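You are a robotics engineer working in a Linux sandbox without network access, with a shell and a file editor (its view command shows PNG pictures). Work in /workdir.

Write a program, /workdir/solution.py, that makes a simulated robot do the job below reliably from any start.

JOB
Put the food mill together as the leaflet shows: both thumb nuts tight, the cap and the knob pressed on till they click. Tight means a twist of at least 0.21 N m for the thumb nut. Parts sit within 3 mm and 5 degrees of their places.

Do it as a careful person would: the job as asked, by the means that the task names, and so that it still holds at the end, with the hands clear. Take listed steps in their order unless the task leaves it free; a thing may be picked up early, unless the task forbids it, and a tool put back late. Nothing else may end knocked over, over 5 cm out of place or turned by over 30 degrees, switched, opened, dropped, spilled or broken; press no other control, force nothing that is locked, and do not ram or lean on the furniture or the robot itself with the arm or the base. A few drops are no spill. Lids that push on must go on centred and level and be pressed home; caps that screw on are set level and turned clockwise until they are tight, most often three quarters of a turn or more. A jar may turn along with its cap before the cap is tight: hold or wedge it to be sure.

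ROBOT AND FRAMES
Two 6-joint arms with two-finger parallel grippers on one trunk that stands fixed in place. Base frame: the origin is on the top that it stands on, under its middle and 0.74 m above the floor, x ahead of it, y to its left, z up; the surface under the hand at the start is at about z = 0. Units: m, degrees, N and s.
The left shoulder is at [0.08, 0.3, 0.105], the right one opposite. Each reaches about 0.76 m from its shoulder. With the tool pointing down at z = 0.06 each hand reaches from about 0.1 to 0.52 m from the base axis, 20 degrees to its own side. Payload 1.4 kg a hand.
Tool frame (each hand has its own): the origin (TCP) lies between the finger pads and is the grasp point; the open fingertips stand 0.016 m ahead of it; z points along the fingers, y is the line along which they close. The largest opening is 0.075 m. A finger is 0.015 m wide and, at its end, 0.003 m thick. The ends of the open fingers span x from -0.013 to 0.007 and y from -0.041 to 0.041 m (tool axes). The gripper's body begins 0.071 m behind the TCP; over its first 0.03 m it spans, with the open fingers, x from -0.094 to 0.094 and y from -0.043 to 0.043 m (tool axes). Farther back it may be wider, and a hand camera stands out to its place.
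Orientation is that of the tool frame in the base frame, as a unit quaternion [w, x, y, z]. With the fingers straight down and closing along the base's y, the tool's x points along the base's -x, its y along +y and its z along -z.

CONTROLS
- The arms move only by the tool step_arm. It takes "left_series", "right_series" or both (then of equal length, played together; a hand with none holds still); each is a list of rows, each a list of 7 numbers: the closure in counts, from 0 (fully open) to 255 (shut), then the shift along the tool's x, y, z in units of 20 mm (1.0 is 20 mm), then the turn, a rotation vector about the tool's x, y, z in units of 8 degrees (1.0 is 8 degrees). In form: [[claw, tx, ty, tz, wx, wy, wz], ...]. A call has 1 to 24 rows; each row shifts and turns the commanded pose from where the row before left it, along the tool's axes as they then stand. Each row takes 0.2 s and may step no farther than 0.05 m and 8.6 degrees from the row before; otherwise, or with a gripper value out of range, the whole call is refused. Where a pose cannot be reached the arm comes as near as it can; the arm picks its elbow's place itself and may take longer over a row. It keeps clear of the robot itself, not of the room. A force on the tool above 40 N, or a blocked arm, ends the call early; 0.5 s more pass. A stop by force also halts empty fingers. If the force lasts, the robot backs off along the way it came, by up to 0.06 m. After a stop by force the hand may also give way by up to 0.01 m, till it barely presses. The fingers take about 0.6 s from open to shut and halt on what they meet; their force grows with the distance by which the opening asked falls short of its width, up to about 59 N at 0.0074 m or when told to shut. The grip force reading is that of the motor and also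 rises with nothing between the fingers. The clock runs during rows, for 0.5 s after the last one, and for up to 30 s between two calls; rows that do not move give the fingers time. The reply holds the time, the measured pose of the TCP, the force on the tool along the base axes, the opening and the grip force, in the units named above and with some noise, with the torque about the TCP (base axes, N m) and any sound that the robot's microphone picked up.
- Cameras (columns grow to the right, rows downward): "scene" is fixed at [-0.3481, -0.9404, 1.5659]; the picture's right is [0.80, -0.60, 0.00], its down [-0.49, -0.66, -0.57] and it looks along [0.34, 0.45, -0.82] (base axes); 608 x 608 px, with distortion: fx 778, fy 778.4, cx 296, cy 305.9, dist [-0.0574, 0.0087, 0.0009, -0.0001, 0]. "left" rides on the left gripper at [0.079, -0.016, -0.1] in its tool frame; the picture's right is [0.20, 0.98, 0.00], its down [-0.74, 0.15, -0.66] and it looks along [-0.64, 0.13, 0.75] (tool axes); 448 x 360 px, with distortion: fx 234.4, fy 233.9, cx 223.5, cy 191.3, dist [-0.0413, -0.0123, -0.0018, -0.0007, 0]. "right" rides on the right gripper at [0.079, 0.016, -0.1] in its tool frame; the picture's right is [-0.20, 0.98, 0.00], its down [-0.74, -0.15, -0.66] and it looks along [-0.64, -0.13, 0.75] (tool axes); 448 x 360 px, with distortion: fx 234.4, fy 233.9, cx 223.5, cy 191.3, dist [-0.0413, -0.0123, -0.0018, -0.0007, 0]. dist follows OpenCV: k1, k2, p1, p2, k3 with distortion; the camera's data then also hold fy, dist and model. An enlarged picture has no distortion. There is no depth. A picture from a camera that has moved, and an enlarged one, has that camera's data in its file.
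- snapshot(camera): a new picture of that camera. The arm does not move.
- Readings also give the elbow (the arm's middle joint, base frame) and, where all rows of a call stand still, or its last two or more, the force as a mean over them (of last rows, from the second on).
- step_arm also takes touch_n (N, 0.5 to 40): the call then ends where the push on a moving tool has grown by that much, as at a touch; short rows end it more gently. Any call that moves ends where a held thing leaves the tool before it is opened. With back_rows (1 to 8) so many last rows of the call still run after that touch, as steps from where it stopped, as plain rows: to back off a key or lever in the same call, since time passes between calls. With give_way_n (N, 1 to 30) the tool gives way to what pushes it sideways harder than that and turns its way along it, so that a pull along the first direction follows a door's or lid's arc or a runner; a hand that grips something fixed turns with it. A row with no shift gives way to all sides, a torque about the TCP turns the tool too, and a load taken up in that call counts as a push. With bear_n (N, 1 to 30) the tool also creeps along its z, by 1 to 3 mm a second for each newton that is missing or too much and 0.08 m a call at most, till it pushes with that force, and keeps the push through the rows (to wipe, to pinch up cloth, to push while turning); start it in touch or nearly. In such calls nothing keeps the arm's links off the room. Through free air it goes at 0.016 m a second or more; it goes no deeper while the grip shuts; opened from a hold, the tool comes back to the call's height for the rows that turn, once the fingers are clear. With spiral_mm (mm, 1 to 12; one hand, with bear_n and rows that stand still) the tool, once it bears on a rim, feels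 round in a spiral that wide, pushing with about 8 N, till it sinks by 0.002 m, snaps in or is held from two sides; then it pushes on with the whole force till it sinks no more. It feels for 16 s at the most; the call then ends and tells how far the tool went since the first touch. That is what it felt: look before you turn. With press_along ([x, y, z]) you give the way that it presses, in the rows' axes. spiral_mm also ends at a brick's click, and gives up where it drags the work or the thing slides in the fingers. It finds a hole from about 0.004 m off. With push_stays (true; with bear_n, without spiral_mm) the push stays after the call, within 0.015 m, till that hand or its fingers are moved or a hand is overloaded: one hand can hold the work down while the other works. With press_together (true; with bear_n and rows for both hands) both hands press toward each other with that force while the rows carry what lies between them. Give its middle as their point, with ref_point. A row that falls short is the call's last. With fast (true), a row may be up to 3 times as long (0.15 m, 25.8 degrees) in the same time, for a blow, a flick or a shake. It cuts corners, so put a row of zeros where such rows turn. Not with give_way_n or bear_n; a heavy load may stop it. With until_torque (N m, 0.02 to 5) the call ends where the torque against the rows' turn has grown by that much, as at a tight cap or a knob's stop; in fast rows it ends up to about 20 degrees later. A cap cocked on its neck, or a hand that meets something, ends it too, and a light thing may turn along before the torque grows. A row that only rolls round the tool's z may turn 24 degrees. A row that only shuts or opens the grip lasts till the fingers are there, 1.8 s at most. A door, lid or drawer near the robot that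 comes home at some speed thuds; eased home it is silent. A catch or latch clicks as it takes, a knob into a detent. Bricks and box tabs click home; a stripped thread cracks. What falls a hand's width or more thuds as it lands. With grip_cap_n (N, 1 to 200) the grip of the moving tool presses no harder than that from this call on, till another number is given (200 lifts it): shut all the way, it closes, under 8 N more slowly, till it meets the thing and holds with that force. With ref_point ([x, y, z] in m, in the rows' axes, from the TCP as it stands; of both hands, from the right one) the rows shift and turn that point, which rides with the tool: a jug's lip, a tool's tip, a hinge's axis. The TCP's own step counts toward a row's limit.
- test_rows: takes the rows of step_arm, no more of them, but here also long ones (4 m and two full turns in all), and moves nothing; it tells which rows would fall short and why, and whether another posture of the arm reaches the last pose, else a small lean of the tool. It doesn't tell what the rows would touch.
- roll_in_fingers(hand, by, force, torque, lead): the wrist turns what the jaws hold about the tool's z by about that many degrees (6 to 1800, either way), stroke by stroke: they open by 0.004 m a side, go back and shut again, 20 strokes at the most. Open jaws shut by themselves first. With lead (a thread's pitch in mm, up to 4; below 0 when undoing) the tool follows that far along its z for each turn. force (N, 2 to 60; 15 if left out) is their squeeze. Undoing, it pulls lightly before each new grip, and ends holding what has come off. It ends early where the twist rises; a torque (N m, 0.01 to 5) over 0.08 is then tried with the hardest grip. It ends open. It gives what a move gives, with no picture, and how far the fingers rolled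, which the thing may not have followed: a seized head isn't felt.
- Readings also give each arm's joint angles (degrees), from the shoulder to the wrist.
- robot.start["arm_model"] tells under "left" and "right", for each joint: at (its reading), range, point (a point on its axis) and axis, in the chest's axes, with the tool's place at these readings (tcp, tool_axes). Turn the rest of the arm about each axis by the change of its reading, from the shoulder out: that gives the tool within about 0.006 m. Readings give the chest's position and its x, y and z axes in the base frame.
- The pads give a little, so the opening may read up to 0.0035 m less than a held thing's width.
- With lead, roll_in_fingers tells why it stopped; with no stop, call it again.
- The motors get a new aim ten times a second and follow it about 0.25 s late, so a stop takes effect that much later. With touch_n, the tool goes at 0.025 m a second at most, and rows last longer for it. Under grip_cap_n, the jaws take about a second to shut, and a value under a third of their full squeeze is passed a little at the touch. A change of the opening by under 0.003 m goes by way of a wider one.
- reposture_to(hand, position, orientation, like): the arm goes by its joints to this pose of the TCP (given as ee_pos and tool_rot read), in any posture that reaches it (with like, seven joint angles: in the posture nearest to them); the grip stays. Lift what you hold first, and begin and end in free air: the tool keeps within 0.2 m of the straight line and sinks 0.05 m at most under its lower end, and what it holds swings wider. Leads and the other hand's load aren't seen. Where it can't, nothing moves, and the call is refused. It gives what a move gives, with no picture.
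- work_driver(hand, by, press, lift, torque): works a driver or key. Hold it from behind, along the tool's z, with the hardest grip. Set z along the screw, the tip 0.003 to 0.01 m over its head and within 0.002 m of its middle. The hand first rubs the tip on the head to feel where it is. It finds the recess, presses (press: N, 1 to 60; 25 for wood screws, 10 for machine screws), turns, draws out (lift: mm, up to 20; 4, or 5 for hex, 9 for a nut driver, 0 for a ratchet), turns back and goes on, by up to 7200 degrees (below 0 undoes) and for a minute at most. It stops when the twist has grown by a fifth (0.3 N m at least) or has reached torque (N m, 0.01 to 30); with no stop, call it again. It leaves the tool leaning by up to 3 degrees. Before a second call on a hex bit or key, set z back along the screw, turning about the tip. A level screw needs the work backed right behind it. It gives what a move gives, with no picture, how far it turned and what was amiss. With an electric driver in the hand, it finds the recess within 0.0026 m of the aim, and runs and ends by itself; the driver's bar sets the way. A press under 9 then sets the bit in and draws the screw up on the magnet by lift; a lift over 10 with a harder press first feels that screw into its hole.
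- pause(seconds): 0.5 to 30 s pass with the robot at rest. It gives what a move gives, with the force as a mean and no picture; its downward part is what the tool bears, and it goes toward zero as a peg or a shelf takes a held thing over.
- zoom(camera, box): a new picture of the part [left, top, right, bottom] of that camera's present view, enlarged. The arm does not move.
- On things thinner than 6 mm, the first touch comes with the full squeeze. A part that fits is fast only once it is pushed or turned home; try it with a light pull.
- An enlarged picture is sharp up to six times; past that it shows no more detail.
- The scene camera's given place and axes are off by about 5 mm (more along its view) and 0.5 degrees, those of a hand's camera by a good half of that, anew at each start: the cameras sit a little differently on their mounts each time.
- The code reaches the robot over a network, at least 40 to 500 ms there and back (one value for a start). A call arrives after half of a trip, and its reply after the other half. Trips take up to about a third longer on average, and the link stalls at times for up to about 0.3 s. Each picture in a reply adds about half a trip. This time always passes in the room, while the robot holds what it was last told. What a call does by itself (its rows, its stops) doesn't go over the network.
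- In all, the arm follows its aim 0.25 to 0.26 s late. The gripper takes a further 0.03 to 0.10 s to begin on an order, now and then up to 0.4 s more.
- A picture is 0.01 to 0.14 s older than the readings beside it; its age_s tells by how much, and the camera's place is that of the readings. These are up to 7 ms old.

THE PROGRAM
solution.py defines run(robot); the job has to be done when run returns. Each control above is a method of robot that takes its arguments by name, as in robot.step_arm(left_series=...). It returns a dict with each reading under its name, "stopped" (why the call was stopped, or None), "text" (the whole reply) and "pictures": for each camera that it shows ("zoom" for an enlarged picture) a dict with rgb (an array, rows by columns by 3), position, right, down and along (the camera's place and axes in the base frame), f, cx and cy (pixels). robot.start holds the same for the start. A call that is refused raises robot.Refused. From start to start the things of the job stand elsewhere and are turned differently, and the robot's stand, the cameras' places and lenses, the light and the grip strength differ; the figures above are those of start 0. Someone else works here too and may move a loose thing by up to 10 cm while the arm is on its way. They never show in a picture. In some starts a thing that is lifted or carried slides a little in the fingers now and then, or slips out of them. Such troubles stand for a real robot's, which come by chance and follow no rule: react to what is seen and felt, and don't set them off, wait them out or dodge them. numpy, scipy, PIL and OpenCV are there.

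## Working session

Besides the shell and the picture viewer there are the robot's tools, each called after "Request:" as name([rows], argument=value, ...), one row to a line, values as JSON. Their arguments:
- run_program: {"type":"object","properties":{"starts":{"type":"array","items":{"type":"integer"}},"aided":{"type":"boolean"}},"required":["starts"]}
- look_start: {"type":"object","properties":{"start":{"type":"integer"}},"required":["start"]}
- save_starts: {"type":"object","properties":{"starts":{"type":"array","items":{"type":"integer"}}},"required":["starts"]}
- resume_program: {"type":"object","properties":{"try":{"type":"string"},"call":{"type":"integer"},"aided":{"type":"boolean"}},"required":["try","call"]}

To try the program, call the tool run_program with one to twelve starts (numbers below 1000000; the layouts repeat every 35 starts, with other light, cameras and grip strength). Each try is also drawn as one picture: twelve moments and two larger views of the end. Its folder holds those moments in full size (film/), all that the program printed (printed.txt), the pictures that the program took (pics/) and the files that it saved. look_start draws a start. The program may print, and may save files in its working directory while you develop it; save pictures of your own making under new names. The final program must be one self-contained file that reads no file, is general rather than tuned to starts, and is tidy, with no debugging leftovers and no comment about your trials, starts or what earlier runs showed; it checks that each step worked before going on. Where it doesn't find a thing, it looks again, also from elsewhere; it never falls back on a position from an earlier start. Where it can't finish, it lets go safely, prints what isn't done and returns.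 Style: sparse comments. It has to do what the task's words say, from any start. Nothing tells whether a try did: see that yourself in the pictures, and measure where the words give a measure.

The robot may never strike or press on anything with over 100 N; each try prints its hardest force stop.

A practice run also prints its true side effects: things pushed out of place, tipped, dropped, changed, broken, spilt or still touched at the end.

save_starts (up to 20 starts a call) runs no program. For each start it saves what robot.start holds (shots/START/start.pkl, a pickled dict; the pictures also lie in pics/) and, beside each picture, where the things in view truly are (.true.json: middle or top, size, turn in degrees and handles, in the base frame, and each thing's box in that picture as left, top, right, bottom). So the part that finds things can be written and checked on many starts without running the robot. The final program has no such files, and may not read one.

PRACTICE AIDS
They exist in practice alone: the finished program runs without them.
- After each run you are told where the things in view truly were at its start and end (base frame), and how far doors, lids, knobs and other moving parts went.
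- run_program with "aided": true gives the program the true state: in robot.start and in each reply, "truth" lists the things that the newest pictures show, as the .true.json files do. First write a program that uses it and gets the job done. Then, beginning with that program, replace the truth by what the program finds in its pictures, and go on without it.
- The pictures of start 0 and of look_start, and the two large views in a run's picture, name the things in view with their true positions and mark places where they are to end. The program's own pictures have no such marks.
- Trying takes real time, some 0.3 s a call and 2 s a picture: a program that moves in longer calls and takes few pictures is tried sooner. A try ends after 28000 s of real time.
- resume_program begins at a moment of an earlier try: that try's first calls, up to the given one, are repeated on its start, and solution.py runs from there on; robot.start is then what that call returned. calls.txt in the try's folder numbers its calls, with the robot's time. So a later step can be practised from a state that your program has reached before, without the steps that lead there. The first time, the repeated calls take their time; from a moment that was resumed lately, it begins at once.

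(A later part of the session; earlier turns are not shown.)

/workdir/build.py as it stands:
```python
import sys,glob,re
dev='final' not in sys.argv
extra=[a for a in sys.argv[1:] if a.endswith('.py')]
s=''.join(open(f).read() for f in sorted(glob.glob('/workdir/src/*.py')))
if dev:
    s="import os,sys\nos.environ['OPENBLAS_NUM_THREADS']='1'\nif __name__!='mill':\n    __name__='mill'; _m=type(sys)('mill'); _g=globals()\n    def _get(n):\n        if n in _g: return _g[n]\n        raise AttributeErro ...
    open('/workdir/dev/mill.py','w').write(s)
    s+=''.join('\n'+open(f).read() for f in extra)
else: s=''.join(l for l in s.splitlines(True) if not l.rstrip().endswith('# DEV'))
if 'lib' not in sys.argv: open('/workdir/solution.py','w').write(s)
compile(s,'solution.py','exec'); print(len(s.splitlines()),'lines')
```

```bash
cd /workdir; cat src/90_job.py
```

```text
# ---------------------------------------------------------------- the job

class Seat:
    """Where a part goes (mm): its place on the host, how far it slides on, how high over the seat it is clear of all."""

    def __init__(self, job, kind, host, x, z, travel, clear, sight):
        self.job, self.kind, self.host_kind, self.place = job, kind, host, shift([x * MM, 0, z * MM])
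        self.travel, self.clear, self.sight = travel * MM, clear * MM, sight * MM
        self.turns = {'hopper': HALVES, 'bridge': HALVES, 'paddle': QUARTERS, 'crank': QUARTERS}.get(kind, ROUND)
        self.lean = 2 if kind == 'nut' else 8                                           # degrees, while it enters
        self.wobble = (9 if kind in ('nut', 'crank') else 4.5) * DEG                    # till it is fastened
        self.wiggle = {'hopper': 1.2, 'bridge': 1.2, 'crank': 22}.get(kind, 0) * DEG    # helps it on
        self.slack = (8 if kind == 'crank' else 3.5) * MM                               # from this height it drops home
        xs = [-ROD_X, ROD_X] if kind in ('hopper', 'bridge') else [0]
        self.mouths = np.array([[x, 0, 56 * (kind == 'hopper')] for x in xs]) * MM

    def host(self):
        return next(b for b in [self.job.foot] + self.job.mounted if b.kind == self.host_kind)

    def frame(self):
        return self.host().T @ self.place

    def marks(self, T):
        """Where to look at the part in this pose."""
        return move(T, self.mouths + (len(self.mouths) == 1) * SHAPES[self.kind].middle / 2)

    def costs(self):
        """The crank is best set along the bridge, which then bears it when the knob is pressed on."""
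        return 15.0 * (self.kind == 'crank') * abs(each(self.frame(), self.turns)[:, :3, 0] @ self.job.foot.T[:3, 1])


# In the leaflet's order. The knob goes before the cap, which the crank could lever off while the knob is pressed on.
STEPS = [('tube', 'foot', -ROD_X, 28.5, 124.7, 140, 55), ('tube', 'foot', ROD_X, 28.5, 124.7, 140, 55),
         ('bowl', 'foot', 0, 29.2, 9, 31, 125), ('hopper', 'foot', 0, 68.7, 28.5, 45, 55),
         ('sieve', 'hopper', 0, 3, 12, 70, 95), ('paddle', 'sieve', 0, 3, 20.5, 68, 95),
         ('bush', 'paddle', 0, 25.3, 62, 74, 55), ('bridge', 'foot', 0, 127.2, 26, 46, 55),
         ('nut', 'foot', -ROD_X, 137.4, 15.8, 31, 45), ('nut', 'foot', ROD_X, 137.4, 15.8, 31, 45),
         ('crank', 'paddle', 0, 65, 22.4, 35, 75), ('knob', 'crank', 62.4, 10.9, 20, 33, 50),
         ('cap', 'paddle', 0, 76, 11.4, 26, 45)]
NUT_PLAY = 8 * MM       # a nut drops freely to this height over its seat; there the thread begins
CAPTURE = 1.3 * MM      # from how far beside its guide a hole still finds it


class Job(Hands):
    home = None         # where the scene camera last saw the foot

    def find_stack(self):
        """Fits the stack to the scene camera's picture, in case it has been pushed or moved."""
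        stack, others = self.stack(), self.standing() + [self.held(arm) for arm in self.loads]
        self.home = self.foot.T if self.home is None else self.home
        carry(stack, self.home @ inv(self.foot.T))
        view, fits = self.zoom(None, self.foot.middle, 0.24), []
        for widely in (False, True) if view and Outline(view, self.foot, others).share > 0.25 else ():
            if widely:
                poses, shifts = self.home @ turn(2, degrees(-60, 61, 2.5)), lattice(0.12, 3 * MM)
                score = votes(view, FOOT, poses, shifts, 3 * MM, view.mask(view.obstacles(())))
                m, k = np.unravel_index(score.argmax(), score.shape)
                carry(stack, shift(shifts[k]) @ poses[m] @ inv(self.foot.T))
            level = loose(stack, self.foot.middle, [3, 3, 0.01], [0.01, 0.01, 2])
            fits.append((agreement(align([(view, b) for b in stack], [level], (5, 3, 1.5), others)) - 0.15 * widely, self.foot.T))
            if fits[-1][0] > 0.55:
                break
        fit, T = max(fits + [(0.4, self.home)], key=lambda found: found[0])
        log('stack', [round(f, 2) for f, _ in fits], (T - self.home)[:2, 3] / MM, rotvec(T @ inv(self.home))[2] / DEG)  # DEV
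        if norm((T - self.home)[:3, 3]) > 5 * MM:
            carry(stack, self.home @ inv(self.foot.T))
            self.unseen = np.where(self.shadow(stack), self.floor, self.unseen)
        carry(stack, T @ inv(self.foot.T))
        self.home = T

    def watch(self, arm, seat, scatter=0.0):
        """Brings this arm's camera to where it has the seat in view, from another side than the working hand's."""
        worker, marks = self.other(arm), seat.marks(seat.frame() @ rise(seat.travel))
        point = marks.mean(0) + UP * max(0.12 - marks[0, 2], 0) * (seat.kind != 'bowl')
        space = Space(stamp(self.heights(), [self.held(a) for a in self.loads]), arm, worker)
        q, cameras = self.outlooks(arm, space, point, 0.24, 0.62, 0.13)
        rays, own = cameras[:, :3, 3] - point, (worker.tool() @ worker.lens)[:3, 3] - point
        slope = 45 if seat.kind in ('sieve', 'paddle', 'bowl') else 68
        costs = (4 * norm(rays, axis=1) + 2 * abs(angle(rays, UP) - slope * DEG) - np.sin(angle(rays, own))
                 + 40 * np.maximum(0.07 - space.from_robot(q), 0) + 0.4 * travel_time(arm, q)
                 + scatter * (angle(rays, (arm.tool() @ arm.lens)[:3, 3] - point) < 20 * DEG))
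        order = np.argsort(costs)[:30]
        blocked = [1 - np.mean([self.open_to(cameras[k], mark, 0.015, arm) for mark in marks]) for k in order]
        any(self.go(arm, q[k], space) for k in order[np.argsort(costs[order] + 3 * np.array(blocked))][:4])

    def measure(self, arm, part, seat):
        """Fits part and stack, as this arm has them, to enlarged pictures from all cameras. Gives how well the part fits."""
        mark(self, 'measure', arm, part, seat)  # DEV
        stack, marks, others = self.stack(), seat.marks(part.T), self.standing([part]) + [part]
        own, *foreign = [list(filter(None, [self.zoom(eye, spot, seat.sight) for spot in marks]))
                         for eye in (arm, self.other(arm), None)]
        own += [self.snap(arm)] if not own or part.mesh.radius > 0.06 else []
        foreign = list(filter(None, foreign))
        views, holding, before = sum(foreign, own), arm in self.loads, part.T
        carry(stack + [part] * (not holding), best_step(stack, own, others, lattice(7 * MM, 0.75 * MM), MM))
        for group in foreign:
            carry(group, self.foot.T @ inv(self.home))
            shifts = lattice((6 if group[0].arm else 3) * MM, 0.75 * MM) @ group[0].T[:3, :3].T
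            step = best_step(stack, group, others, shifts, MM)
            carry(group, inv(step))
        if holding:
            freedoms = [self.find_in_hand(arm, part, views, others)]
        else:
            tilts = part.T @ leaning(np.arange(4) * min(6, 0.3 / part.mesh.radius), min(6, 0.3 / part.mesh.radius)) @ inv(part.T)
            shifts = lattice(6 * MM, 1.2 * MM, np.arange(-2, 11) * 1.2 * MM)
            find_spin(part, views, 24)
            carry([part], best_step([part], views, others, shifts, 1.4 * MM, tilts))
            find_spin(part, views, 24)
            freedoms = [loose([part], part.T[:3, 3], 2, 2)]
        freedoms += [loose(group, group[0].T[:3, 3], 1.5, 0.3) for group in foreign]
        freedoms.append(loose(stack, np.mean(marks, 0), [2, 2, 1], [0.15, 0.15, 1]))
        if seat.host_kind in ('sieve', 'paddle', 'crank'):
            if seat.kind in ('crank', 'knob'):
                find_spin(seat.host(), views, 24)
            freedoms.append(loose([seat.host()], seat.host().T[:3, 3], [0.5, 0.5, 0.3], [1, 1, 6]))
        outlines = align([(v, b) for v in views for b in stack + [part]], freedoms, (3, 1.8, 1), others, count=150)
        fit, backdrop = (agreement([o for o in outlines if (o.body is part) == wanted]) for wanted in (True, False))
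        log('measure', part.kind, [len(g) for g in [own] + foreign], float(fit), float(backdrop), 'moved', (part.T - before)[:3, 3] / MM, rotvec(inv(arm.tool()) @ part.T @ inv(before) @ arm.tool()) / DEG, 'st', np.round((self.foot.T - self.home)[:3, 3] / MM, 1))  # DEV
        keep_fit(views, stack + [part], others, 'measure')  # DEV
        if holding:
            if backdrop < 0.3 or fit < 0.22:
                raise Trouble(f'the {part.kind} or the mill is not where it should be')
            self.loads[arm].T = inv(arm.tool()) @ part.T
        return fit

    def course(self, arm, seat, twist, heights, nudges=np.eye(4)):
        """The postures in which the held part is at these heights over its seat."""
        poses = seat.frame() @ rise(np.atleast_1d(heights)) @ nudges @ twist
        hinges = poses[:, :3, 0] if seat.kind == 'bridge' else None
        q, _ = arm.lean(poses @ inv(self.loads[arm].T), move(poses, seat.mouths.mean(0)), 25, hinges)
        reached = np.isfinite(q).all(1)
        if reached.mean() < (1 if nudges.ndim == 2 else 0.4):
            raise Trouble(f'the seat of the {seat.kind} is out of reach')
        return q[reached]

    def offset(self, seat, part):
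        """How far the part's holes are beside their axes at most, and how high they are over the seat."""
        P = move(inv(seat.frame()) @ part.T, seat.mouths)
        return min(norm((P - seat.mouths * way)[:, :2], axis=1).max() for way in (1, -1)), (P - seat.mouths)[:, 2]

    def height(self, arm, seat):
        return self.offset(seat, self.held(arm))[1].max()

    def slide(self, arm, seat, twist, height, pace=0.15):
        now = self.offset(seat, self.held(arm))[1].mean()
        arm.glide(self.course(arm, seat, twist, np.linspace(now, height, int(abs(now - height) / (4 * MM)) + 2)[1:]), pace)
        return self.height(arm, seat)

    def centre(self, arm, seat, twist, height, sideways, tries):
        tool = arm.tool(self.course(arm, seat, twist, height)[0])
        return arm.settle(tool, move(self.loads[arm].T, seat.mouths), sideways, 2 * MM, tries)

    def hover(self, arm, seat, twist):
        self.find_stack()
        if not self.go(arm, self.course(arm, seat, twist, seat.clear)[0]):
            raise Trouble(f'there is no free way to the seat of the {seat.kind}')
        self.watch(self.other(arm), seat)
        self.measure(arm, self.held(arm), seat)
        self.slide(arm, seat, twist, seat.travel + 8 * MM, 0.25)
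        checkpoint(self, 'hover_' + seat.kind, arm, seat, twist)  # DEV

    def line_up(self, arm, seat, twist):
        """Brings the held part just over its guide."""
        error = 0.0
        arm.anchor()
        for attempt in range(4):
            self.measure(arm, self.held(arm), seat)
            beside, heights = self.offset(seat, self.held(arm))
            if heights.min() < seat.travel + 5 * MM and max(beside, error) > 2.5 * MM:
                self.lift(arm, seat.travel + 11 * MM - heights.min())
                self.centre(arm, seat, twist, seat.travel + 9 * MM, 1.5 * MM, 2)
            error = self.centre(arm, seat, twist, seat.travel + 4 * MM, 0.6 * MM, 4)
            log('line up', beside / MM, (heights - seat.travel) / MM, 'settled', error / MM)  # DEV
            if beside < 4 * MM and error < (1.5 + attempt / 2) * MM:
                return
        raise Trouble(f'the {seat.kind} cannot be lined up with its seat')

    def rub(self, arm, seat, twist, height, reach):
        """Bears lightly on the held part and draws it to and fro across its guide; gives its height."""
        phase = np.linspace(0, 1, 24)
        across = turn(2, np.pi * (phase + 2 * rng.random()))[:, :3, 0] * reach * np.sin(7 * np.pi * phase)[:, None]
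        nudges = shift(across) @ turn(2, seat.wiggle * np.sin(4 * np.pi * phase))
        arm.trace(self.course(arm, seat, twist, height - 7 * MM, nudges))
        log('rubbed', height / MM, self.height(arm, seat) / MM, self.offset(seat, self.held(arm))[0] / MM, arm.force)  # DEV
        return self.height(arm, seat)

    def sidestep(self, seat, twist, misses):
        """The slightly shifted pose that is likeliest to find the guide, given where the holes have missed it."""
        nudges = shift(rng.normal(0, 1.3 * MM, (500, 3)) * [1, 1, 0]) @ turn(2, rng.normal(0, seat.wiggle / 2.5, 500))
        spots = move(nudges @ twist, seat.mouths)

        def near(others):
            return norm((others[:, None] - spots)[..., :2], axis=-1).max(-1) < CAPTURE

        return nudges[(near(spots) @ 0.15 ** near(np.array(misses)).sum(0)).argmax()] @ twist

    def descend(self, arm, seat, twist, bottom):
        """Slides the held part down its guide. Where it catches, it is rubbed, or raised and tried a little to one side."""
        height, snag, aim, misses = seat.travel, np.inf, twist, []
        while height > bottom + 2 * MM:
            goal = max(height - max(8 * MM, 0.8 * (seat.travel - height) * (height < snag - 3 * MM)), bottom - 4 * MM)
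            height = self.slide(arm, seat, aim, goal, 0.08 if height > min(seat.travel, snag) - 4 * MM else 0.15)
            holes = move(inv(seat.frame()) @ self.held(arm).T, seat.mouths)
            log('slid', goal / MM, height / MM, np.round(holes[:, :2].ravel() / MM, 1), arm.force)  # DEV
            if height > max(goal + 4.5 * MM, bottom + 2 * MM):
                snag, misses = min(snag, height), misses * int(height > snag - 3 * MM) + [holes]
                if len(misses) > (6 if height > bottom + seat.slack + MM else 1):
                    break
                if seat.wiggle and len(misses) % 2:
                    height = self.rub(arm, seat, aim, height, (3.5 + len(misses) / 2) * MM)
                else:
                    aim = self.sidestep(seat, twist, misses)
                    arm.relax()
                    self.slide(arm, seat, aim, height + 4 * MM)
                    self.centre(arm, seat, aim, height + 2.5 * MM, 0.5 * MM, 3)
                    log('pecked', height / MM, np.round(aim[:2, 3] / MM, 1), np.round(move(inv(seat.frame()) @ self.held(arm).T, seat.mouths)[0] / MM, 1))  # DEV
            elif height > bottom + 6 * MM:
                self.centre(arm, seat, aim, self.offset(seat, self.held(arm))[1].mean(), MM, 1)
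        return height

    def lower(self, arm, seat, twist, bottom=0.0):
        for attempt in range(3):
            self.line_up(arm, seat, twist)
            height = self.descend(arm, seat, twist, bottom)
            if height > bottom + 3 * MM or seat.kind == 'nut':
                self.measure(arm, self.held(arm), seat)
                height = self.height(arm, seat)
                log('reached', height / MM)  # DEV
            if height < bottom + seat.slack:
                return
            self.slide(arm, seat, twist, seat.travel + 6 * MM, 0.2)
            self.watch(self.other(arm), seat, 2)
        raise Trouble(f'the {seat.kind} does not go down onto its seat')

    def clicked(self):
        return bool(self.sounds) and self.sounds[-1] != 'pop'

    def press_on(self, arm, seat, twist):
        self.sounds.clear()
        self.lower(arm, seat, twist, seat.travel - 8 * MM)
        for depth in np.arange(5, 36, 6) * MM:
            if not self.clicked():
                height = self.slide(arm, seat, twist, -depth, 0.12)
                log('pressed', depth / MM, height / MM, arm.force)  # DEV
        arm.relax()
        if not self.clicked():
            raise Trouble(f'the {seat.kind} does not click home')

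    def seated(self, arm, seat, part, bottom=0.0):
        """Looks, if in doubt also from another side, whether the part is down on its seat."""
        for attempt in range(2):
            if attempt:
                self.watch(self.other(arm), seat, 2)
            fit = self.measure(arm, part, seat)
            beside, heights = self.offset(seat, part)
            tilt = angle(part.T[:3, 2], self.foot.T[:3, 2])
            log('seated?', seat.kind, float(fit), beside / MM, heights / MM, float(tilt / DEG))  # DEV
            if fit > 0.3 and beside < 4 * MM and abs(heights - bottom).max() < 3 * MM and tilt < seat.wobble:
                return True
        return False

    def insert(self, arm, seat, twist):
        """Sets the held part on its seat and lets go of it. Gives the part if it is well seated."""
        self.hover(arm, seat, twist)
        pressed, bottom = seat.kind in ('cap', 'knob'), NUT_PLAY * (seat.kind == 'nut')
        if pressed:
            self.press_on(arm, seat, twist)
        else:
            self.lower(arm, seat, twist, bottom)
        part = self.let_go(arm)
        if not (self.clicked() if pressed else self.seated(arm, seat, part, bottom)):
            raise Trouble(f'the {seat.kind} is not well seated')
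        if part.kind in ('tube', 'hopper', 'bridge'):       # the rods hold these closer to their seats than pictures tell
            part.T = seat.frame() @ twist
        if part.kind not in UNROUND:
            part.T = part.T @ turn(2, np.arctan2(*(self.foot.T[:3, 0] @ part.T[:3, 1::-1])))
        self.mounted.append(part)
        return part

    def drop_load(self, arm, seat):
        """Notes where a part that left the fingers is likely to be, and draws the hand away."""
        part = self.held(arm)
        del self.loads[arm]
        self.last_seen[part.kind] = part.middle
        mark(self, 'drop_load', arm, part)  # DEV
        arm.grip(part.grip.opening)
        self.lift(arm, max(self.clearance(part), 0.03))
        beside, heights = self.offset(seat, part) if seat else (1, None)
        ground = self.floor.ravel()[cells(part.middle)]
        carry([part], rise(-heights.mean() if beside < 0.012 else ground - move(part.T, part.mesh.points)[:, 2].min()))
        self.parts.append(part)

    def recover(self, seat, twist, keep):
        """Draws the hands away from the mill. A part that is still held is kept or laid aside."""
        for arm in list(self.loads):
            try:
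                if not self.loads[arm].grip.holds(arm.width):
                    raise Slip
                if twist is not None:
                    beside, heights = self.offset(seat, self.held(arm))
                    if beside < 0.04 and heights.min() < seat.clear - 3 * MM:
                        self.lift(arm, seat.clear - heights.min())
                self.park(self.other(arm))
                if keep:
                    self.park(arm)
                else:
                    self.lay_aside(arm)
            except Slip:
                self.drop_load(arm, seat)

    def mount(self, seat):
        """Fetches a part and sets it on its seat, by way of a rest if it has to be gripped anew."""
        part, twist, troubles, upset, fresh, self.shunned = None, None, 0, False, True, []
        for attempt in range(14):
            try:
                if upset:
                    self.recover(seat, twist, fresh and twist is not None)
                upset, fresh = False, not self.loads
                if fresh:
                    twist = None
                    part = self.locate(seat.kind, lambda b: norm(b.middle - seat.frame()[:3, 3]) - self.on_stack(b),
                                       0.45 if troubles < 4 else 0.58)
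                    if part is None:
                        break
                    plan = self.plan(part, seat, troubles / 2)
                    self.pick(plan, part)
                    if not plan.final:
                        self.put_down(plan.arm, plan.goal)
                        continue
                    twist = plan.goal
                return self.insert(plan.arm, seat, twist)
            except SETBACKS as trouble:
                log('TROUBLE', trouble, '' if isinstance(trouble, Trouble) else 'CRASH ' + __import__('traceback').format_exc())  # DEV
                upset, troubles = True, troubles + 1
        self.recover(seat, twist, False)
        raise Trouble(f'the {seat.kind} ' + ('could not be put on' if part else 'is not to be found'))

    def stroke(self, arm, seat, nut):
        """The longest run of postures in which this hand turns clockwise about the nut."""
        space, runs = Space(self.heights([nut]), arm, self.other(arm), self.other(arm).parked), [(0, np.zeros((0, 6)))]
        for pitch in (0, -6, 6, -12, -18):
            grasp = rise(0.012) @ DOWN @ turn(1, pitch * DEG) @ rise(-0.011)
            q = arm.solve(seat.frame() @ turn(2, degrees(360, -361, -7.5)) @ grasp)
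            ok = arm.leeway(q) > 3
            ok[ok] = space.clear(q[ok], 2 * MM, 0.05, under=0) & (space.from_robot(q[ok]) > 0.015)
            runs += [(b - a - abs(pitch) / 2, q[a:b]) for a, b in np.flatnonzero(np.diff(np.r_[0, ok, 0])).reshape(-1, 2)]
        return max(runs, key=lambda run: run[0])[1]

    def grip_nut(self, arm, path, at, force):
        """Opens, goes back to this posture of the stroke and grips."""
        arm.grip(0.05)
        arm.anchor()
        now = abs(path - arm.q).max(1).argmin()
        if now != at:
            arm.glide(path[np.linspace(now, at, abs(now - at) + 1).astype(int)[1:]], 2.7, fast=True)
        arm.settle(arm.tool(path[at]), sideways=1.5 * MM, height=2 * MM, tries=3)
        arm.grip(0, grip_cap_n=force)
        if not GRIPS['nut'].holds(arm.width):
            raise Trouble('the fingers missed the nut')

    def tighten(self, arm, seat, path):
        """Turns on in small steps with a hard grip, till the wrist's lag and its torque both show a firm twist."""
        self.grip_nut(arm, path, len(path) // 3, 200)
        start, axis = arm.tool(), seat.frame()
        for turned in degrees(3, 31, 2.5):
            arm.trace(np.array([arm.solve(spin(-turned * axis[:3, 2], axis[:3, 3]) @ start)] * 3))
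            lag = abs(arm.aim - arm.reading)[5]
            log('tighten', turned / DEG, lag / DEG, arm.moment[2], true('nut'))  # DEV
            if lag > 3.5 * DEG and arm.moment[2] > 0.5 or lag > 4.8 * DEG:
                arm.relax()
                return True
        return False

    def screw_down(self, seat, nut):
        """Runs the nut down stroke by stroke and tightens it."""
        for attempt in range(4):
            self.find_stack()
            arm = max(self.arms, key=lambda a: len(self.stroke(a, seat, nut)) - 10 * norm((a.base - nut.middle)[:2]))
            try:
                path, tight = self.stroke(arm, seat, nut), False
                if len(path) < 6:
                    raise Trouble('no hand can turn the nut')
                self.park(self.other(arm))
                arm.grip(0.05)
                self.approach(arm, arm.tool(path[len(path) // 2]), 'nut')
                self.measure(arm, nut, seat)
                path = max(self.stroke(arm, seat, nut), path[:6], key=len)
                path = path[attempt * len(path) // 8:]
                log('stroke', arm.name, len(path))  # DEV
                self.follow(arm, arm.tool(path[len(path) // 2]) @ rise(-np.linspace(0.035, 0, 5)))
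                for _ in range(420 // len(path)):
                    self.grip_nut(arm, path, 0, 15)
                    reply = arm.glide(path[1:], 2.7, fast=True, until_torque=0.15)
                    log('turned', np.round((inv(seat.frame()) @ arm.tool())[:3, 3] / MM, 1), arm.moment[2], true('nut'))  # DEV
                    tight = reply['stopped'] and self.tighten(arm, seat, path)
                    if tight:
                        break
            except Trouble as trouble:
                log('TROUBLE', trouble)  # DEV
            arm.grip(0.05, grip_cap_n=200)
            self.back_off(arm)
            if tight:
                carry([nut], seat.frame() @ rise(MM) @ inv(nut.T))
                if self.seated(arm, seat, nut):
                    return
        raise Trouble('a thumb nut is not tight')

    def hardship(self, part, obstacles):
        """The least cost of taking the part if these bodies stood there too."""
        parts, self.parts, self.squeeze, self.shunned = self.parts, self.parts + obstacles, part.middle, []
        cost = self.takes(part, GRIPS[part.kind], self.spaces(part)).min()
        self.parts, self.squeeze = parts, None
        return cost

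    def make_room(self):
        """Moves the small parts that the mill would shut in as it grows."""
        mill = [Body(SHAPES[kind], self.foot.T @ shift([x * MM, 0, z * MM])) for kind, host, x, z, *_ in STEPS if host == 'foot']
        for part in [b for b in self.parts if b.kind in ('bush', 'nut', 'knob', 'cap')]:
            later = self.hardship(part, mill)
            log('later', part.kind, float(later), float(self.hardship(part, [])))  # DEV
            if later > 12 and norm((part.middle - self.foot.middle)[:2]) < 0.2:
                try:
                    if self.inspect(part)[0]:
                        plan = self.plan(part, None, 0)
                        self.pick(plan, part)
                        self.put_down(plan.arm, plan.goal)
                except Trouble as trouble:
                    log('TROUBLE', trouble)  # DEV
                    self.recover(None, None, False)

    def assemble(self):
        self.get_bearings()
        log('parts', *[f'{b.kind}{b.middle}' for b in self.parts])  # DEV
        checkpoint(self, 'step_')  # DEV
        self.make_room()
        for step in STEPS:
            self.do(Seat(self, *step))

    def do(self, seat):
        checkpoint(self, f'step{len(self.mounted)}')  # DEV
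        log('=== step', len(self.mounted), seat.kind)  # DEV
        part = self.mount(seat)
        if seat.kind == 'nut':
            self.screw_down(seat, part)
        log('TRUE', true(seat.kind))  # DEV

    def stand_clear(self):
        """Lays down whatever is held and draws both arms back."""
        for arm in self.arms:
            for action in ([self.lay_aside] if arm in self.loads else []) + [self.park]:
                try:
                    action(arm)
                except Trouble as trouble:
                    print(f'While standing clear: {trouble}.')


def run(robot):
    robot = Tape(robot)  # DEV
    job = Job(robot)
    try:
        job.assemble()
    except (*SETBACKS, robot.Refused) as trouble:
        left = [step[0] for step in STEPS[len(job.mounted):]]
        print(f'Not done: {trouble}. Parts still to be put on: {", ".join(left) or "none"}.')
        log('GAVE UP', trouble, '' if isinstance(trouble, Trouble) else 'CRASH ' + __import__('traceback').format_exc())  # DEV
    except Exception:  # DEV
        import traceback; log(traceback.format_exc()); print('FAILED')  # DEV
    else:
        print('The food mill is put together.')
    job.stand_clear()
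    log('END')  # DEV
```

```bash
cd /workdir; python build.py; timeout 300 python dev/dry.py 70 48 25 2>&1 | tail -12 | cut -c1-250; free -m; df -h /workdir /tmp | cat
```

```text
2715 lines
    wholes, views = self.close_ups(part.middle, part.mesh.radius, *((2, 40) if lying else (3, 30)))
                    ~~~~~~~~~~~~~~^^^^^^^^^^^^^^^^^^^^^^^^^^^^^^^^^^^^^^^^^^^^^^^^^^^^^^^^^^^^^^^^^
  File "/workdir/dev/mill.py", line 1711, in close_ups
    if len(zooms) < count and self.go(arm, q[k], space):
                              ~~~~~~~^^^^^^^^^^^^^^^^^^
  File "/workdir/dev/mill.py", line 1045, in go
    arm.anchor()
    ~~~~~~~~~~^^
  File "/workdir/dev/mill.py", line 783, in anchor
    if self.adrift or self.rows > 50:
                      ^^^^^^^^^
AttributeError: 'Arm' object has no attribute 'rows'
               total        used        free      shared  buff/cache   available
Mem:            3984         402        2573          13        1257        3581
Swap:              0           0           0
Filesystem      Size  Used Avail Use% Mounted on
/dev/vda        252G   14G   68G  17% /
/dev/vda        252G   14G   68G  17% /
```

```bash
cd /workdir; cat src/85_hands.py
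```

```text
# ---------------------------------------------------------------- picking up and putting down

STANDS = 0.01       # the height of the stands on which bridge and crank lie ready


def travel_time(arm, q):
    return abs((q - arm.q) * [1.5, 1, 1, 1, 1, 0.7]).max(-1)


Plan = namedtuple('Plan', 'cost arm start grip grasp goal final')


class Hands(Survey):
    """Takes parts up and puts them down."""

    def __init__(self, robot):
        super().__init__(robot)
        self.mounted, self.origin, self.last_seen, self.shunned = [], None, {}, []

    def stack(self):
        return [self.foot] + self.mounted

    def on_stack(self, part):
        x, y, z = abs(move(inv(self.foot.T), part.middle))
        return x < 0.125 and y < 0.08 and z > FOOT_TOP * MM

    def close_ups(self, point, radius, count=2, slope=40):
        """Whole and enlarged views of a place, from so many sides."""
        wholes, zooms = [], []
        for arm in sorted(self.arms, key=lambda arm: abs(norm((point - arm.base)[:2]) - 0.15)):
            if len(zooms) < count and arm not in self.loads and self.park(self.other(arm)):
                space = self.space(arm)
                q, cameras = self.outlooks(arm, space, point, 0.15 + radius, 0.34 + radius, radius + 0.02)
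                rays = cameras[:, :3, 3] - point
                costs = travel_time(arm, q) + 5 * norm(rays, axis=1) + 2 * abs(angle(rays, UP) - slope * DEG)
                for _ in range(min(len(q), count + 3)):
                    crowded = sum(6 * np.maximum(slope * DEG - angle(rays, v.T[:3, 3] - point), 0) for v in zooms)
                    k = (costs + crowded).argmin()
                    costs[k] += 100
                    if len(zooms) < count and self.go(arm, q[k], space):
                        wholes.append(self.tint(self.snap(arm)))
                        zooms += [self.tint(view) for view in [self.zoom(arm, point, radius + 0.025)] if view]
        return wholes, zooms

    def register(self, views):
        """Shifts each camera till the mill is where it sees it."""
        for view in views:
            shifts = lattice(6 * MM, 0.75 * MM) @ view.T[:3, :3].T
            carry([view], inv(best_step(self.stack(), [view], self.standing(), shifts, MM)))

    def set_on_ground(self, part, views):
        """Depth is what the pictures tell least well; the ground under the part helps."""
        up, dots = UP * np.sign(part.T[2, 2]), part.mesh.dots(4 * MM)
        if angle(part.T[:3, 2], up) < 5 * DEG:
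            carry([part], spin(np.cross(part.T[:3, 2], up), part.middle))
        P = move(part.T, dots)
        gaps = np.array([(P[:, 2] - edge(self.floor, np.ones((5, 5))).ravel()[cells(P)]).min() for edge in (cv2.dilate, cv2.erode)])
        gap = np.clip(0, *(gaps - STANDS * (part.kind in ('bridge', 'crank') and gaps[0] > 4 * MM)))
        ray = np.mean([unit(view.T[:3, 3] - part.middle) for view in views], axis=0)
        log('ground', gaps / MM) if abs(gap) > 3 * MM else None  # DEV
        if abs(gap) < 7 * MM:
            carry([part], shift(-0.4 * gap * ray / ray[2]))

    def inspect(self, part, least=0.45):
        """Measures the part from close by. Gives whether it is there, and the pictures of its surroundings."""
        mark(self, 'inspect', part)  # DEV
        others, poses, lying = self.standing([part]), [part.T], not self.on_stack(part)
        wholes, views = self.close_ups(part.middle, part.mesh.radius, *((2, 40) if lying else (3, 30)))
        self.carve(wholes)
        if not views:
            return False, wholes
        for view in views:
            view.unknown = view.flags
        if lying:
            attitudes = np.vstack([way[3] for way in LOOKS[part.kind][1]])
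            if part.mesh.radius > 0.04:
                attitudes = turn(2, degrees(-12, 13, 2)) @ pose(part.T[:3, :3], [0, 0, 0])
            poses += [T for _, T in self.guesses(part.kind, attitudes, move(part.T, part.mesh.heart)[:2], views)]
        else:
            self.register(views)
            poses.append(best_step([part], views, others, lattice(9 * MM, 1.5 * MM, np.arange(-6, 13, 2) * MM), 1.5 * MM, caution=0.3) @ part.T)
        found, likeness = self.recognise(part.kind, poses, views, others)
        if 0.3 < likeness < 0.62 and (part.mesh.radius < 0.065 or part.kind in self.last_seen):
            rival, better = self.scan(part.kind, views, others, found.middle, part.mesh.radius / 2 + 0.01, 6)
            if better > max(likeness + 0.05, 0.55):
                found, likeness = rival, better
        log('inspect', part.kind, float(likeness), found.middle, (found.middle - part.middle) / MM, float(angle(found.T[:3, 2], UP) / DEG))  # DEV
        keep_fit(views, [found], others, 'inspect')  # DEV
        if likeness < least - 0.07 * (not lying):
            return False, wholes
        part.T = found.T
        if lying:
            self.set_on_ground(part, views)
        return True, wholes

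    def look_around(self, kind, views, place):
        """Searches the ground for what is missing: near this place, or else everywhere."""
        spots = self.spots()
        spots = spots if place is None else spots[norm(spots[:, :2] - place[:2], axis=1) < 0.14]
        self.ceiling = 0.07
        try:
            for arm in self.arms:
                if len(spots) and norm(spots - arm.base, axis=1).min() < 0.35 and self.park(self.other(arm)):
                    views += self.tour(arm, spots, 9 if place is None else 4, [v.T for v in views])
        finally:
            self.ceiling = 0.0
        self.take_stock(views, place)

    def look_closely(self, kind, views, place):
        """Searches all that stands around this place for a fallen part."""
        place = np.r_[place[:2], 0.07 if norm((place - self.foot.middle)[:2]) < 0.1 else 0.02]
        wholes, zooms = self.close_ups(place, 0.1, 5, 30)
        views += wholes
        self.register([view for view in zooms if Outline(view, self.foot, self.standing()).share > 0.2])
        if zooms:
            found, likeness = self.scan(kind, zooms, self.standing(), place, 0.135)
            self.parts += [found] * int(likeness > 0.4)

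    def locate(self, kind, choose, least):
        """A loose part of this kind, freshly measured; None if it is nowhere to be found. choose ranks several."""
        views, done = [], 0
        for _ in range(12):
            spare = [b for b in self.parts if b.kind == kind and b not in self.mounted]
            if spare and (done > 2 or kind not in dict(self.missing()) or kind not in self.last_seen):
                part = min(spare, key=choose)
                there, wholes = self.inspect(part, least)
                if there:
                    return part
                self.parts.remove(part)
                self.last_seen.setdefault(kind, part.middle)
                views += wholes
            place = self.last_seen.get(kind, self.foot.middle)
            nearby = [(self.look_around, place), (self.look_closely, self.foot.middle)]
            searches = nearby[::-1 if norm((place - self.foot.middle)[:2]) < 0.1 else 1] + [(self.look_around, None)]
            searches += [(self.look_closely, place), *nearby, (self.look_around, None)]
            if done == len(searches):
                break
            look, where = searches[done]
            mark(self, look.__name__, kind, where)  # DEV
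            look(kind, views, where)
            done += 1
            log('searched', kind, look.__name__, len(views), self.missing())  # DEV
        return None

    def spaces(self, part):
        return [Space(self.heights([part]), arm, self.other(arm), self.other(arm).parked) for arm in self.arms]

    def resting_places(self, part, space):
        """Free places on level ground, by turns handy for one arm and for both."""
        points = part.mesh.points
        base = norm(points[points[:, 2] < 2 * MM, :2] - part.mesh.middle[:2], axis=1).max()
        free = (space.heights < self.floor + MM) & ((self.unseen < self.floor + MM) | self.shadow([part]))
        room = sum(cv2.distanceTransform(np.uint8(free & (abs(self.floor - z) < MM)), cv2.DIST_L2, 5) * CELL
                   for z in (0, BOARD_TOP * MM))
        fits = np.argwhere(room[::5, ::5] > min(base, 0.05) + 0.014) * 5
        spots = np.c_[CORNER + CELL * fits, self.floor[tuple(fits.T)]]
        reach = np.array([norm(spots[:, :2] - arm.base[:2], axis=1) for arm in self.arms])
        costs = (0.5 * norm(spots - part.middle, axis=1) + (reach.min(0) < 0.17) - 4 * np.minimum(room[tuple(fits.T)] - base, 0.04)
                 + 0.2 * (abs(move(inv(self.foot.T), spots)[:, :2]) < [0.18, 0.13]).all(1))
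        chosen = []
        for handiness in [abs(reach - 0.3).min(0), abs(reach - 0.3).sum(0), abs(reach - 0.3).sum(0)] * 4:
            if np.isfinite(costs).any():
                chosen.append(spots[(costs + handiness).argmin()])
                costs[norm(spots - chosen[-1], axis=1) < 0.06] = np.inf
        return chosen

    def drops(self, grip, spot, space):
        """Per yaw and tip: the pose in which to let go of a part at this place. Also the tips, and which poses are free."""
        mesh, tips = SHAPES[grip.kind], np.outer(np.arange(0, RIGHTING[grip.kind] + 1, 9), [1, -1]).ravel()[1:]
        tips = tips if grip.kind in ('bowl', 'hopper') else np.r_[tips, 90, -90, 180]
        poses = shift(spot) @ each(ROUND, turn(grip.hinge, tips * DEG)) @ shift(-mesh.middle)
        poses = rise(spot[2] - move(poses, mesh.points)[..., 2].min(1)) @ poses
        return poses, np.tile(abs(tips), len(ROUND)), space.over(poses, mesh.dots(7 * MM), 6 * MM) > -MM

    def takes(self, part, grip, spaces):
        """Per arm, equivalent pose and grasp: the cost of taking the part. Grasps like those that failed cost more."""
        starts, bold = equivalents(part), spaces if self.squeeze is None else self.spaces(part)
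        costs = np.array([rate(b, grip, starts, self.clearance(part), 12, b is not s and s) for b, s in zip(bold, spaces)])
        for arm, tool in self.shunned:
            apart = norm(rotvec(inv(tool) @ each(starts, grip.grasps)), axis=1).reshape(len(starts), -1)
            costs[self.arms.index(arm)] += 5 * np.maximum(1 - apart / (40 * DEG), 0)
        return costs + grip.costs

    def cheapest(self, part, grip, takes, gives, goals, final):
        total = takes.min(1) + gives.min(1)
        a, n = np.unravel_index(total.argmin(), total.shape)
        start, goal = equivalents(part)[takes[a, :, n].argmin()], goals[gives[a, :, n].argmin()]
        return Plan(total[a, n] if final else 0.6 * total[a, n] + 5, self.arms[a], start, grip, grip.grasps[n], goal, final)

    def transfers(self, part, grip, spaces, gives):
        """Plans to set the part down where it can be gripped anew. gives: per arm and grasp, the cost of seating it."""
        main, takes, plans = GRIPS[part.kind], self.takes(part, grip, spaces), []
        usable = takes.min((0, 1)) < takes.min() + 12
        folds = (SYMMETRIES[part.kind][:, 2, 2] > 0).sum()
        for spot in self.resting_places(part, spaces[0]) if usable.any() else []:
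            poses, tips, free = self.drops(grip, spot, spaces[0])
            onward = np.array([rate(space, main, poses[tips == 0]) for space in spaces]) + main.costs + gives[:, None]
            onward = np.tile(onward.min((0, 2)).reshape(folds, -1).min(0), folds).repeat(len(tips) // len(ROUND))
            extra = np.where(tips < 90, onward + tips / 6, 15 + tips / 6 + 20 * (part.T[2, 2] > -0.3))
            k = free & np.isfinite(extra)
            if k.any():
                puts = np.array([rate(space, grip.only(usable), poses[k]) for space in spaces]) + extra[k, None]
                plans.append(self.cheapest(part, grip.only(usable), takes[..., usable], puts, poses[k], False))
                if plans[-1].cost < 0.6 * takes.min() + 12:
                    break
        return plans

    def plan(self, part, seat, scatter):
        """How to take the part, and whether it goes to its seat or first to a rest. Without a seat, it goes to a rest."""
        mark(self, 'plan', part, seat, scatter)  # DEV
        main, self.squeeze = GRIPS[part.kind], None
        spaces, gives, plans = self.spaces(part), np.tile(main.seat_costs, (2, 1, 1)), []
        takes = self.takes(part, main, spaces)
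        if takes.min() > 8 or scatter > 1:
            self.squeeze = part.middle
            takes = self.takes(part, main, spaces)
        if seat:
            gives = gives + [rate(s, main, each(seat.frame(), seat.turns), seat.travel, seat.lean) for s in spaces]
            gives += seat.costs()[:, None] + scatter * rng.random(gives.shape)
            plans.append(self.cheapest(part, main, takes, gives, seat.turns, True))
            log('direct', part.kind, float(plans[0].cost), plans[0].arm.name, float(takes.min()), float(gives.min()))  # DEV
        for grip in [main] + [grip for grip in MAKESHIFTS if grip.kind == part.kind]:
            if all(plan.cost > (12 if grip is main else 17) for plan in plans):
                plans += self.transfers(part, grip, spaces, gives.min(1))
        if not any(np.isfinite(plan.cost) for plan in plans):
            raise Trouble(f'there is no way to grasp the {part.kind}')
        plan = min(plans, key=lambda plan: plan.cost)
        log('plan', part.kind, float(plan.cost), plan.arm.name, plan.final, 'pitch', float(angle(plan.grasp[:3, 2], -UP) / DEG), plan.grip.costs is not main.costs, self.squeeze)  # DEV
        return plan

    def clearance(self, part):
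        """How far the part has to be raised before it can be moved sideways."""
        if not self.on_stack(part):
            return 0.012
        P = move(part.T, part.mesh.dots(4 * MM))
        return max((cv2.dilate(stamp(self.floor, self.stack()), np.ones((9, 9))).ravel()[cells(P)] - P[:, 2]).max(), 0) + 0.012

    def follow(self, arm, tools, pivots=None, hinge=None, pace=0.3, **options):
        """Goes through these tool poses, leaning outward where the arm has to."""
        hinges = None if hinge is None else np.tile(hinge, (len(tools), 1))
        q, _ = arm.lean(tools, tools[:, :3, 3] if pivots is None else pivots, 30, hinges)
        if np.isnan(q).any():
            raise Trouble('a pose is out of reach')
        return arm.glide(q, pace, **options)

    def back_off(self, arm, distance=0.045):
        back = -arm.tool()[:3, 2]
        for way in (back, unit(back + UP), UP):
            tools = shift(np.outer(np.linspace(0, distance, 6)[1:], way)) @ arm.tool()
            q, leans = arm.lean(tools, tools[:, :3, 3], 30)
            if np.isfinite(leans).all():
                return arm.glide(q, 0.4)
        raise Trouble(f'the {arm.name} hand cannot draw back')

    def lift(self, arm, height):
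        self.follow(arm, rise(np.linspace(0, height, 9)[1:]) @ arm.tool(), pace=0.35)

    def opening(self, arm, part, tool):
        """As wide as there is room to open the fingers around the part."""
        space = self.space(arm, [part])
        for width in np.linspace(part.grip.opening, part.grip.narrow, 4):
            if space.over(rise(2 * MM)[None] @ tool, arm.hand(width).dots(9 * MM), 2 * MM)[0] > 0:
                break
        return width

    def take_away(self, part):
        """Notes that the ground is bare where the part lay, but for the stands that some lie on."""
        under = self.shadow([part])
        self.unseen[under] = np.minimum(self.unseen, self.floor + STANDS * (part.kind in ('bridge', 'crank')))[under]
        self.parts.remove(part)

    def approach(self, arm, tool, what):
        """Brings the hand to a little behind this pose."""
        behind = tool @ rise(-0.045)
        q, lean = arm.lean(behind[None], behind[None, :3, 3], 22)
        if not np.isfinite(lean[0]) or not self.go(arm, q[0]):
            raise Trouble(f'there is no free way to the {what}')

    def own_view(self, arm, part):
        view = part.mesh.radius < 0.06 and self.zoom(arm, part.middle, part.mesh.radius + 0.02) or self.snap(arm)
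        view.screens = []
        return view

    def pick(self, plan, part):
        arm, grasp, others = plan.arm, plan.grasp, self.standing([part])
        part.T, part.grip = plan.start, plan.grip
        self.shunned.append((arm, part.T @ grasp))
        self.park(self.other(arm))
        arm.grip(self.opening(arm, part, part.T @ grasp))
        self.approach(arm, part.T @ grasp, part.kind)
        view, before = self.tint(self.own_view(arm, part)), part.T
        carry([part], best_step([part], [view], others, lattice(7 * MM, MM), 1.3 * MM))
        find_spin(part, [view], 0)
        freedoms = [loose([part], part.middle, [2, 2, 0.3], [0.1, 0.1, 1.5]), depth_free(view, part.middle)]
        align([(view, part)], freedoms, (2.5, 1.2), others)
        likeness = self.likeness(part, [view], others)
        log('pregrasp', part.kind, float(likeness), (part.T - before)[:3, 3] / MM, freedoms[1].x / MM)  # DEV
        keep_fit([view], [part], others, 'pregrasp')  # DEV
        if likeness < 0.28:
            part.T = before
            raise Trouble(f'the {part.kind} is no longer where it was')
        tool = part.T @ grasp
        way = np.linspace(arm.q, arm.solve(tool), 4)[1:]
        if np.isnan(way).any() or self.space(arm).from_robot(way).min() < 0.045 and not arm.allows(way):
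            raise Trouble(f'the arm cannot get at the {part.kind} this way')
        self.follow(arm, tool @ rise(-np.linspace(0.035, 0.008, 4)))
        arm.settle(tool @ rise(-0.008), sideways=1.5 * MM, height=3 * MM, tries=1)
        for tries in (3, 1, 1, 1, 1, 1):
            arm.settle(tool, sideways=MM, height=0.9 * MM, tries=tries)
            if norm((arm.tool() - tool)[:3, 3]) < 2 * MM or arm.strain() > 0.013:
                break
        log('at grasp', (arm.tool() - tool)[:3, 3] / MM, arm.force)  # DEV
        if norm((arm.tool() - tool)[:3, 3]) > 4 * MM:
            self.back_off(arm)
            raise Trouble(f'the fingers are blocked at the {part.kind}')
        arm.grip(0, grip_cap_n=200)
        log('gripped', arm.width / MM, (arm.tool() - tool)[:3, 3] / MM)  # DEV
        if not part.grip.holds(arm.width):
            arm.grip(self.opening(arm, part, tool))
            self.back_off(arm)
            raise Trouble(f'the fingers missed the {part.kind}')
        height, self.origin = self.clearance(part), self.origin if self.on_stack(part) else part.T
        self.take_away(part)
        self.last_seen.pop(part.kind, None)
        # The jaws centre the part and square it; it can only be off in the plane of the pads.
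        off = inv(arm.tool()) @ tool
        hold = shift(off[:3, 3] * [1, 0, 1]) @ turn(1, rotvec(off)[1]) @ inv(grasp)
        self.loads[arm] = Body(part.mesh, hold, part.kind, part.grip)
        self.lift(arm, height)
        if height < 0.03:
            self.back_off(arm, 0.025)
        self.check_hold(arm)

    def held(self, arm):
        load = self.loads[arm]
        return Body(load.mesh, arm.tool() @ load.T, load.kind, load.grip)

    def let_go(self, arm):
        """Opens the fingers and draws them back; gives the part."""
        part = self.held(arm)
        arm.relax()
        arm.grip(self.opening(arm, part, arm.tool()))
        del self.loads[arm]
        self.parts.append(part)
        self.back_off(arm)
        return part

    def find_in_hand(self, arm, part, views, others):
        """Finds how the part has slid and tipped between the pads; gives the freedom that it has there."""
        if not part.grip.holds(arm.width):
            raise Slip(f'the {part.kind} has slipped out of the fingers')
        pivot, axes, thin = arm.tool()[:3, 3], arm.tool()[:3, :3], part.grip.width < 5 * MM
        tips = degrees(-27, 28, 3) if part.mesh.radius < 0.06 else degrees(-12, 12.1, 1)
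        before, found = part.T, []

        def freedom():
            return loose([part], pivot, [2, 1 + thin, 2], [1 + 2 * thin, 3, 1 + 2 * thin], axes)

        for reach, step, wider, caution in ((8, 1, 1, 1), (28, 2, 1.6, 0.15)):
            part.T, shifts = before, lattice(reach * MM, step * MM, [-MM, 0, MM]) @ axes[:, [0, 2, 1]].T
            motions = np.array([spin(wider * tip * axes[:, 1], pivot) for tip in tips])
            carry([part], best_step([part], views, others, shifts, (0.6 + 0.7 * step) * MM, motions, caution))
            find_spin(part, views, 24 * (part.kind == 'paddle' or part.kind == 'hopper' and len(views) > 1))
            fit = agreement(align([(view, part) for view in views], [freedom()], (3, 1.5), others, count=100))
            found.append((fit - 0.08 * bool(found), part.T))
            if fit > 0.7:
                break
        log('  held', [round(f, 2) for f, _ in found]) if len(found) > 1 else None  # DEV
        part.T = max(found, key=lambda f: f[0])[1]
        return freedom()

    def check_hold(self, arm):
        mark(self, 'check_hold', arm)  # DEV
        part, others = self.held(arm), self.standing()
        if part.grip.askew and part.grip.holds(arm.width):
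            return
        view, before = self.own_view(arm, part), part.T
        freedoms = [self.find_in_hand(arm, part, [view], others), depth_free(view, part.middle)]
        fit = agreement(align([(view, part)], freedoms, (1.8, 1), others, count=150))
        log('in hand', part.kind, float(fit), 'moved', (part.T - before)[:3, 3] / MM, rotvec(inv(arm.tool()) @ part.T @ inv(before) @ arm.tool()) / DEG, freedoms[1].x / MM)  # DEV
        keep_fit([view], [part], others, 'hand')  # DEV
        if fit > 0.35:
            self.loads[arm].T = inv(arm.tool()) @ part.T

    def put_down(self, arm, goal):
        load = self.loads[arm]
        above = rise(0.03) @ goal @ inv(load.T)
        q, lean = arm.lean(above[None], above[None, :3, 3], 20)
        if not np.isfinite(lean[0]) or not self.go(arm, q[0]):
            raise Trouble(f'there is no free way to put the {load.kind} down')
        self.check_hold(arm)
        self.follow(arm, rise(np.linspace(0.02, 0.005, 3)) @ goal @ inv(load.T))
        arm.settle(goal @ inv(load.T), sideways=3 * MM, height=MM, tries=3)
        self.let_go(arm)

    def lay_aside(self, arm):
        """Puts the held part back where it lay, or else in a free place."""
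        part, space, goals, costs = self.held(arm), self.space(arm), [self.origin[None]], [[0]]
        for rank, spot in enumerate(self.resting_places(part, space)):
            poses, tips, free = self.drops(part.grip, spot, space)
            goals, costs = goals + [poses[free]], costs + [1 + 10 * rank + tips[free]]
        goals = np.vstack(goals)[np.argsort(np.concatenate(costs))]
        q = arm.solve(goals @ inv(self.loads[arm].T))
        for goal in goals[space.clear(q, 2 * MM, under=-2 * MM)][:6]:
            try:
                return self.put_down(arm, goal)
            except Slip:
                raise
            except Trouble:
                if arm not in self.loads:
                    return
        raise Trouble(f'there is no place to put the {part.kind} down')
```

```bash
cd /workdir; echo "Arm.rows = 0" >> dev/hooks.py; python build.py; timeout 400 python dev/dry.py 70 48 25 2>&1 | tail -12 | cut -c1-250
```

```text
2716 lines
```

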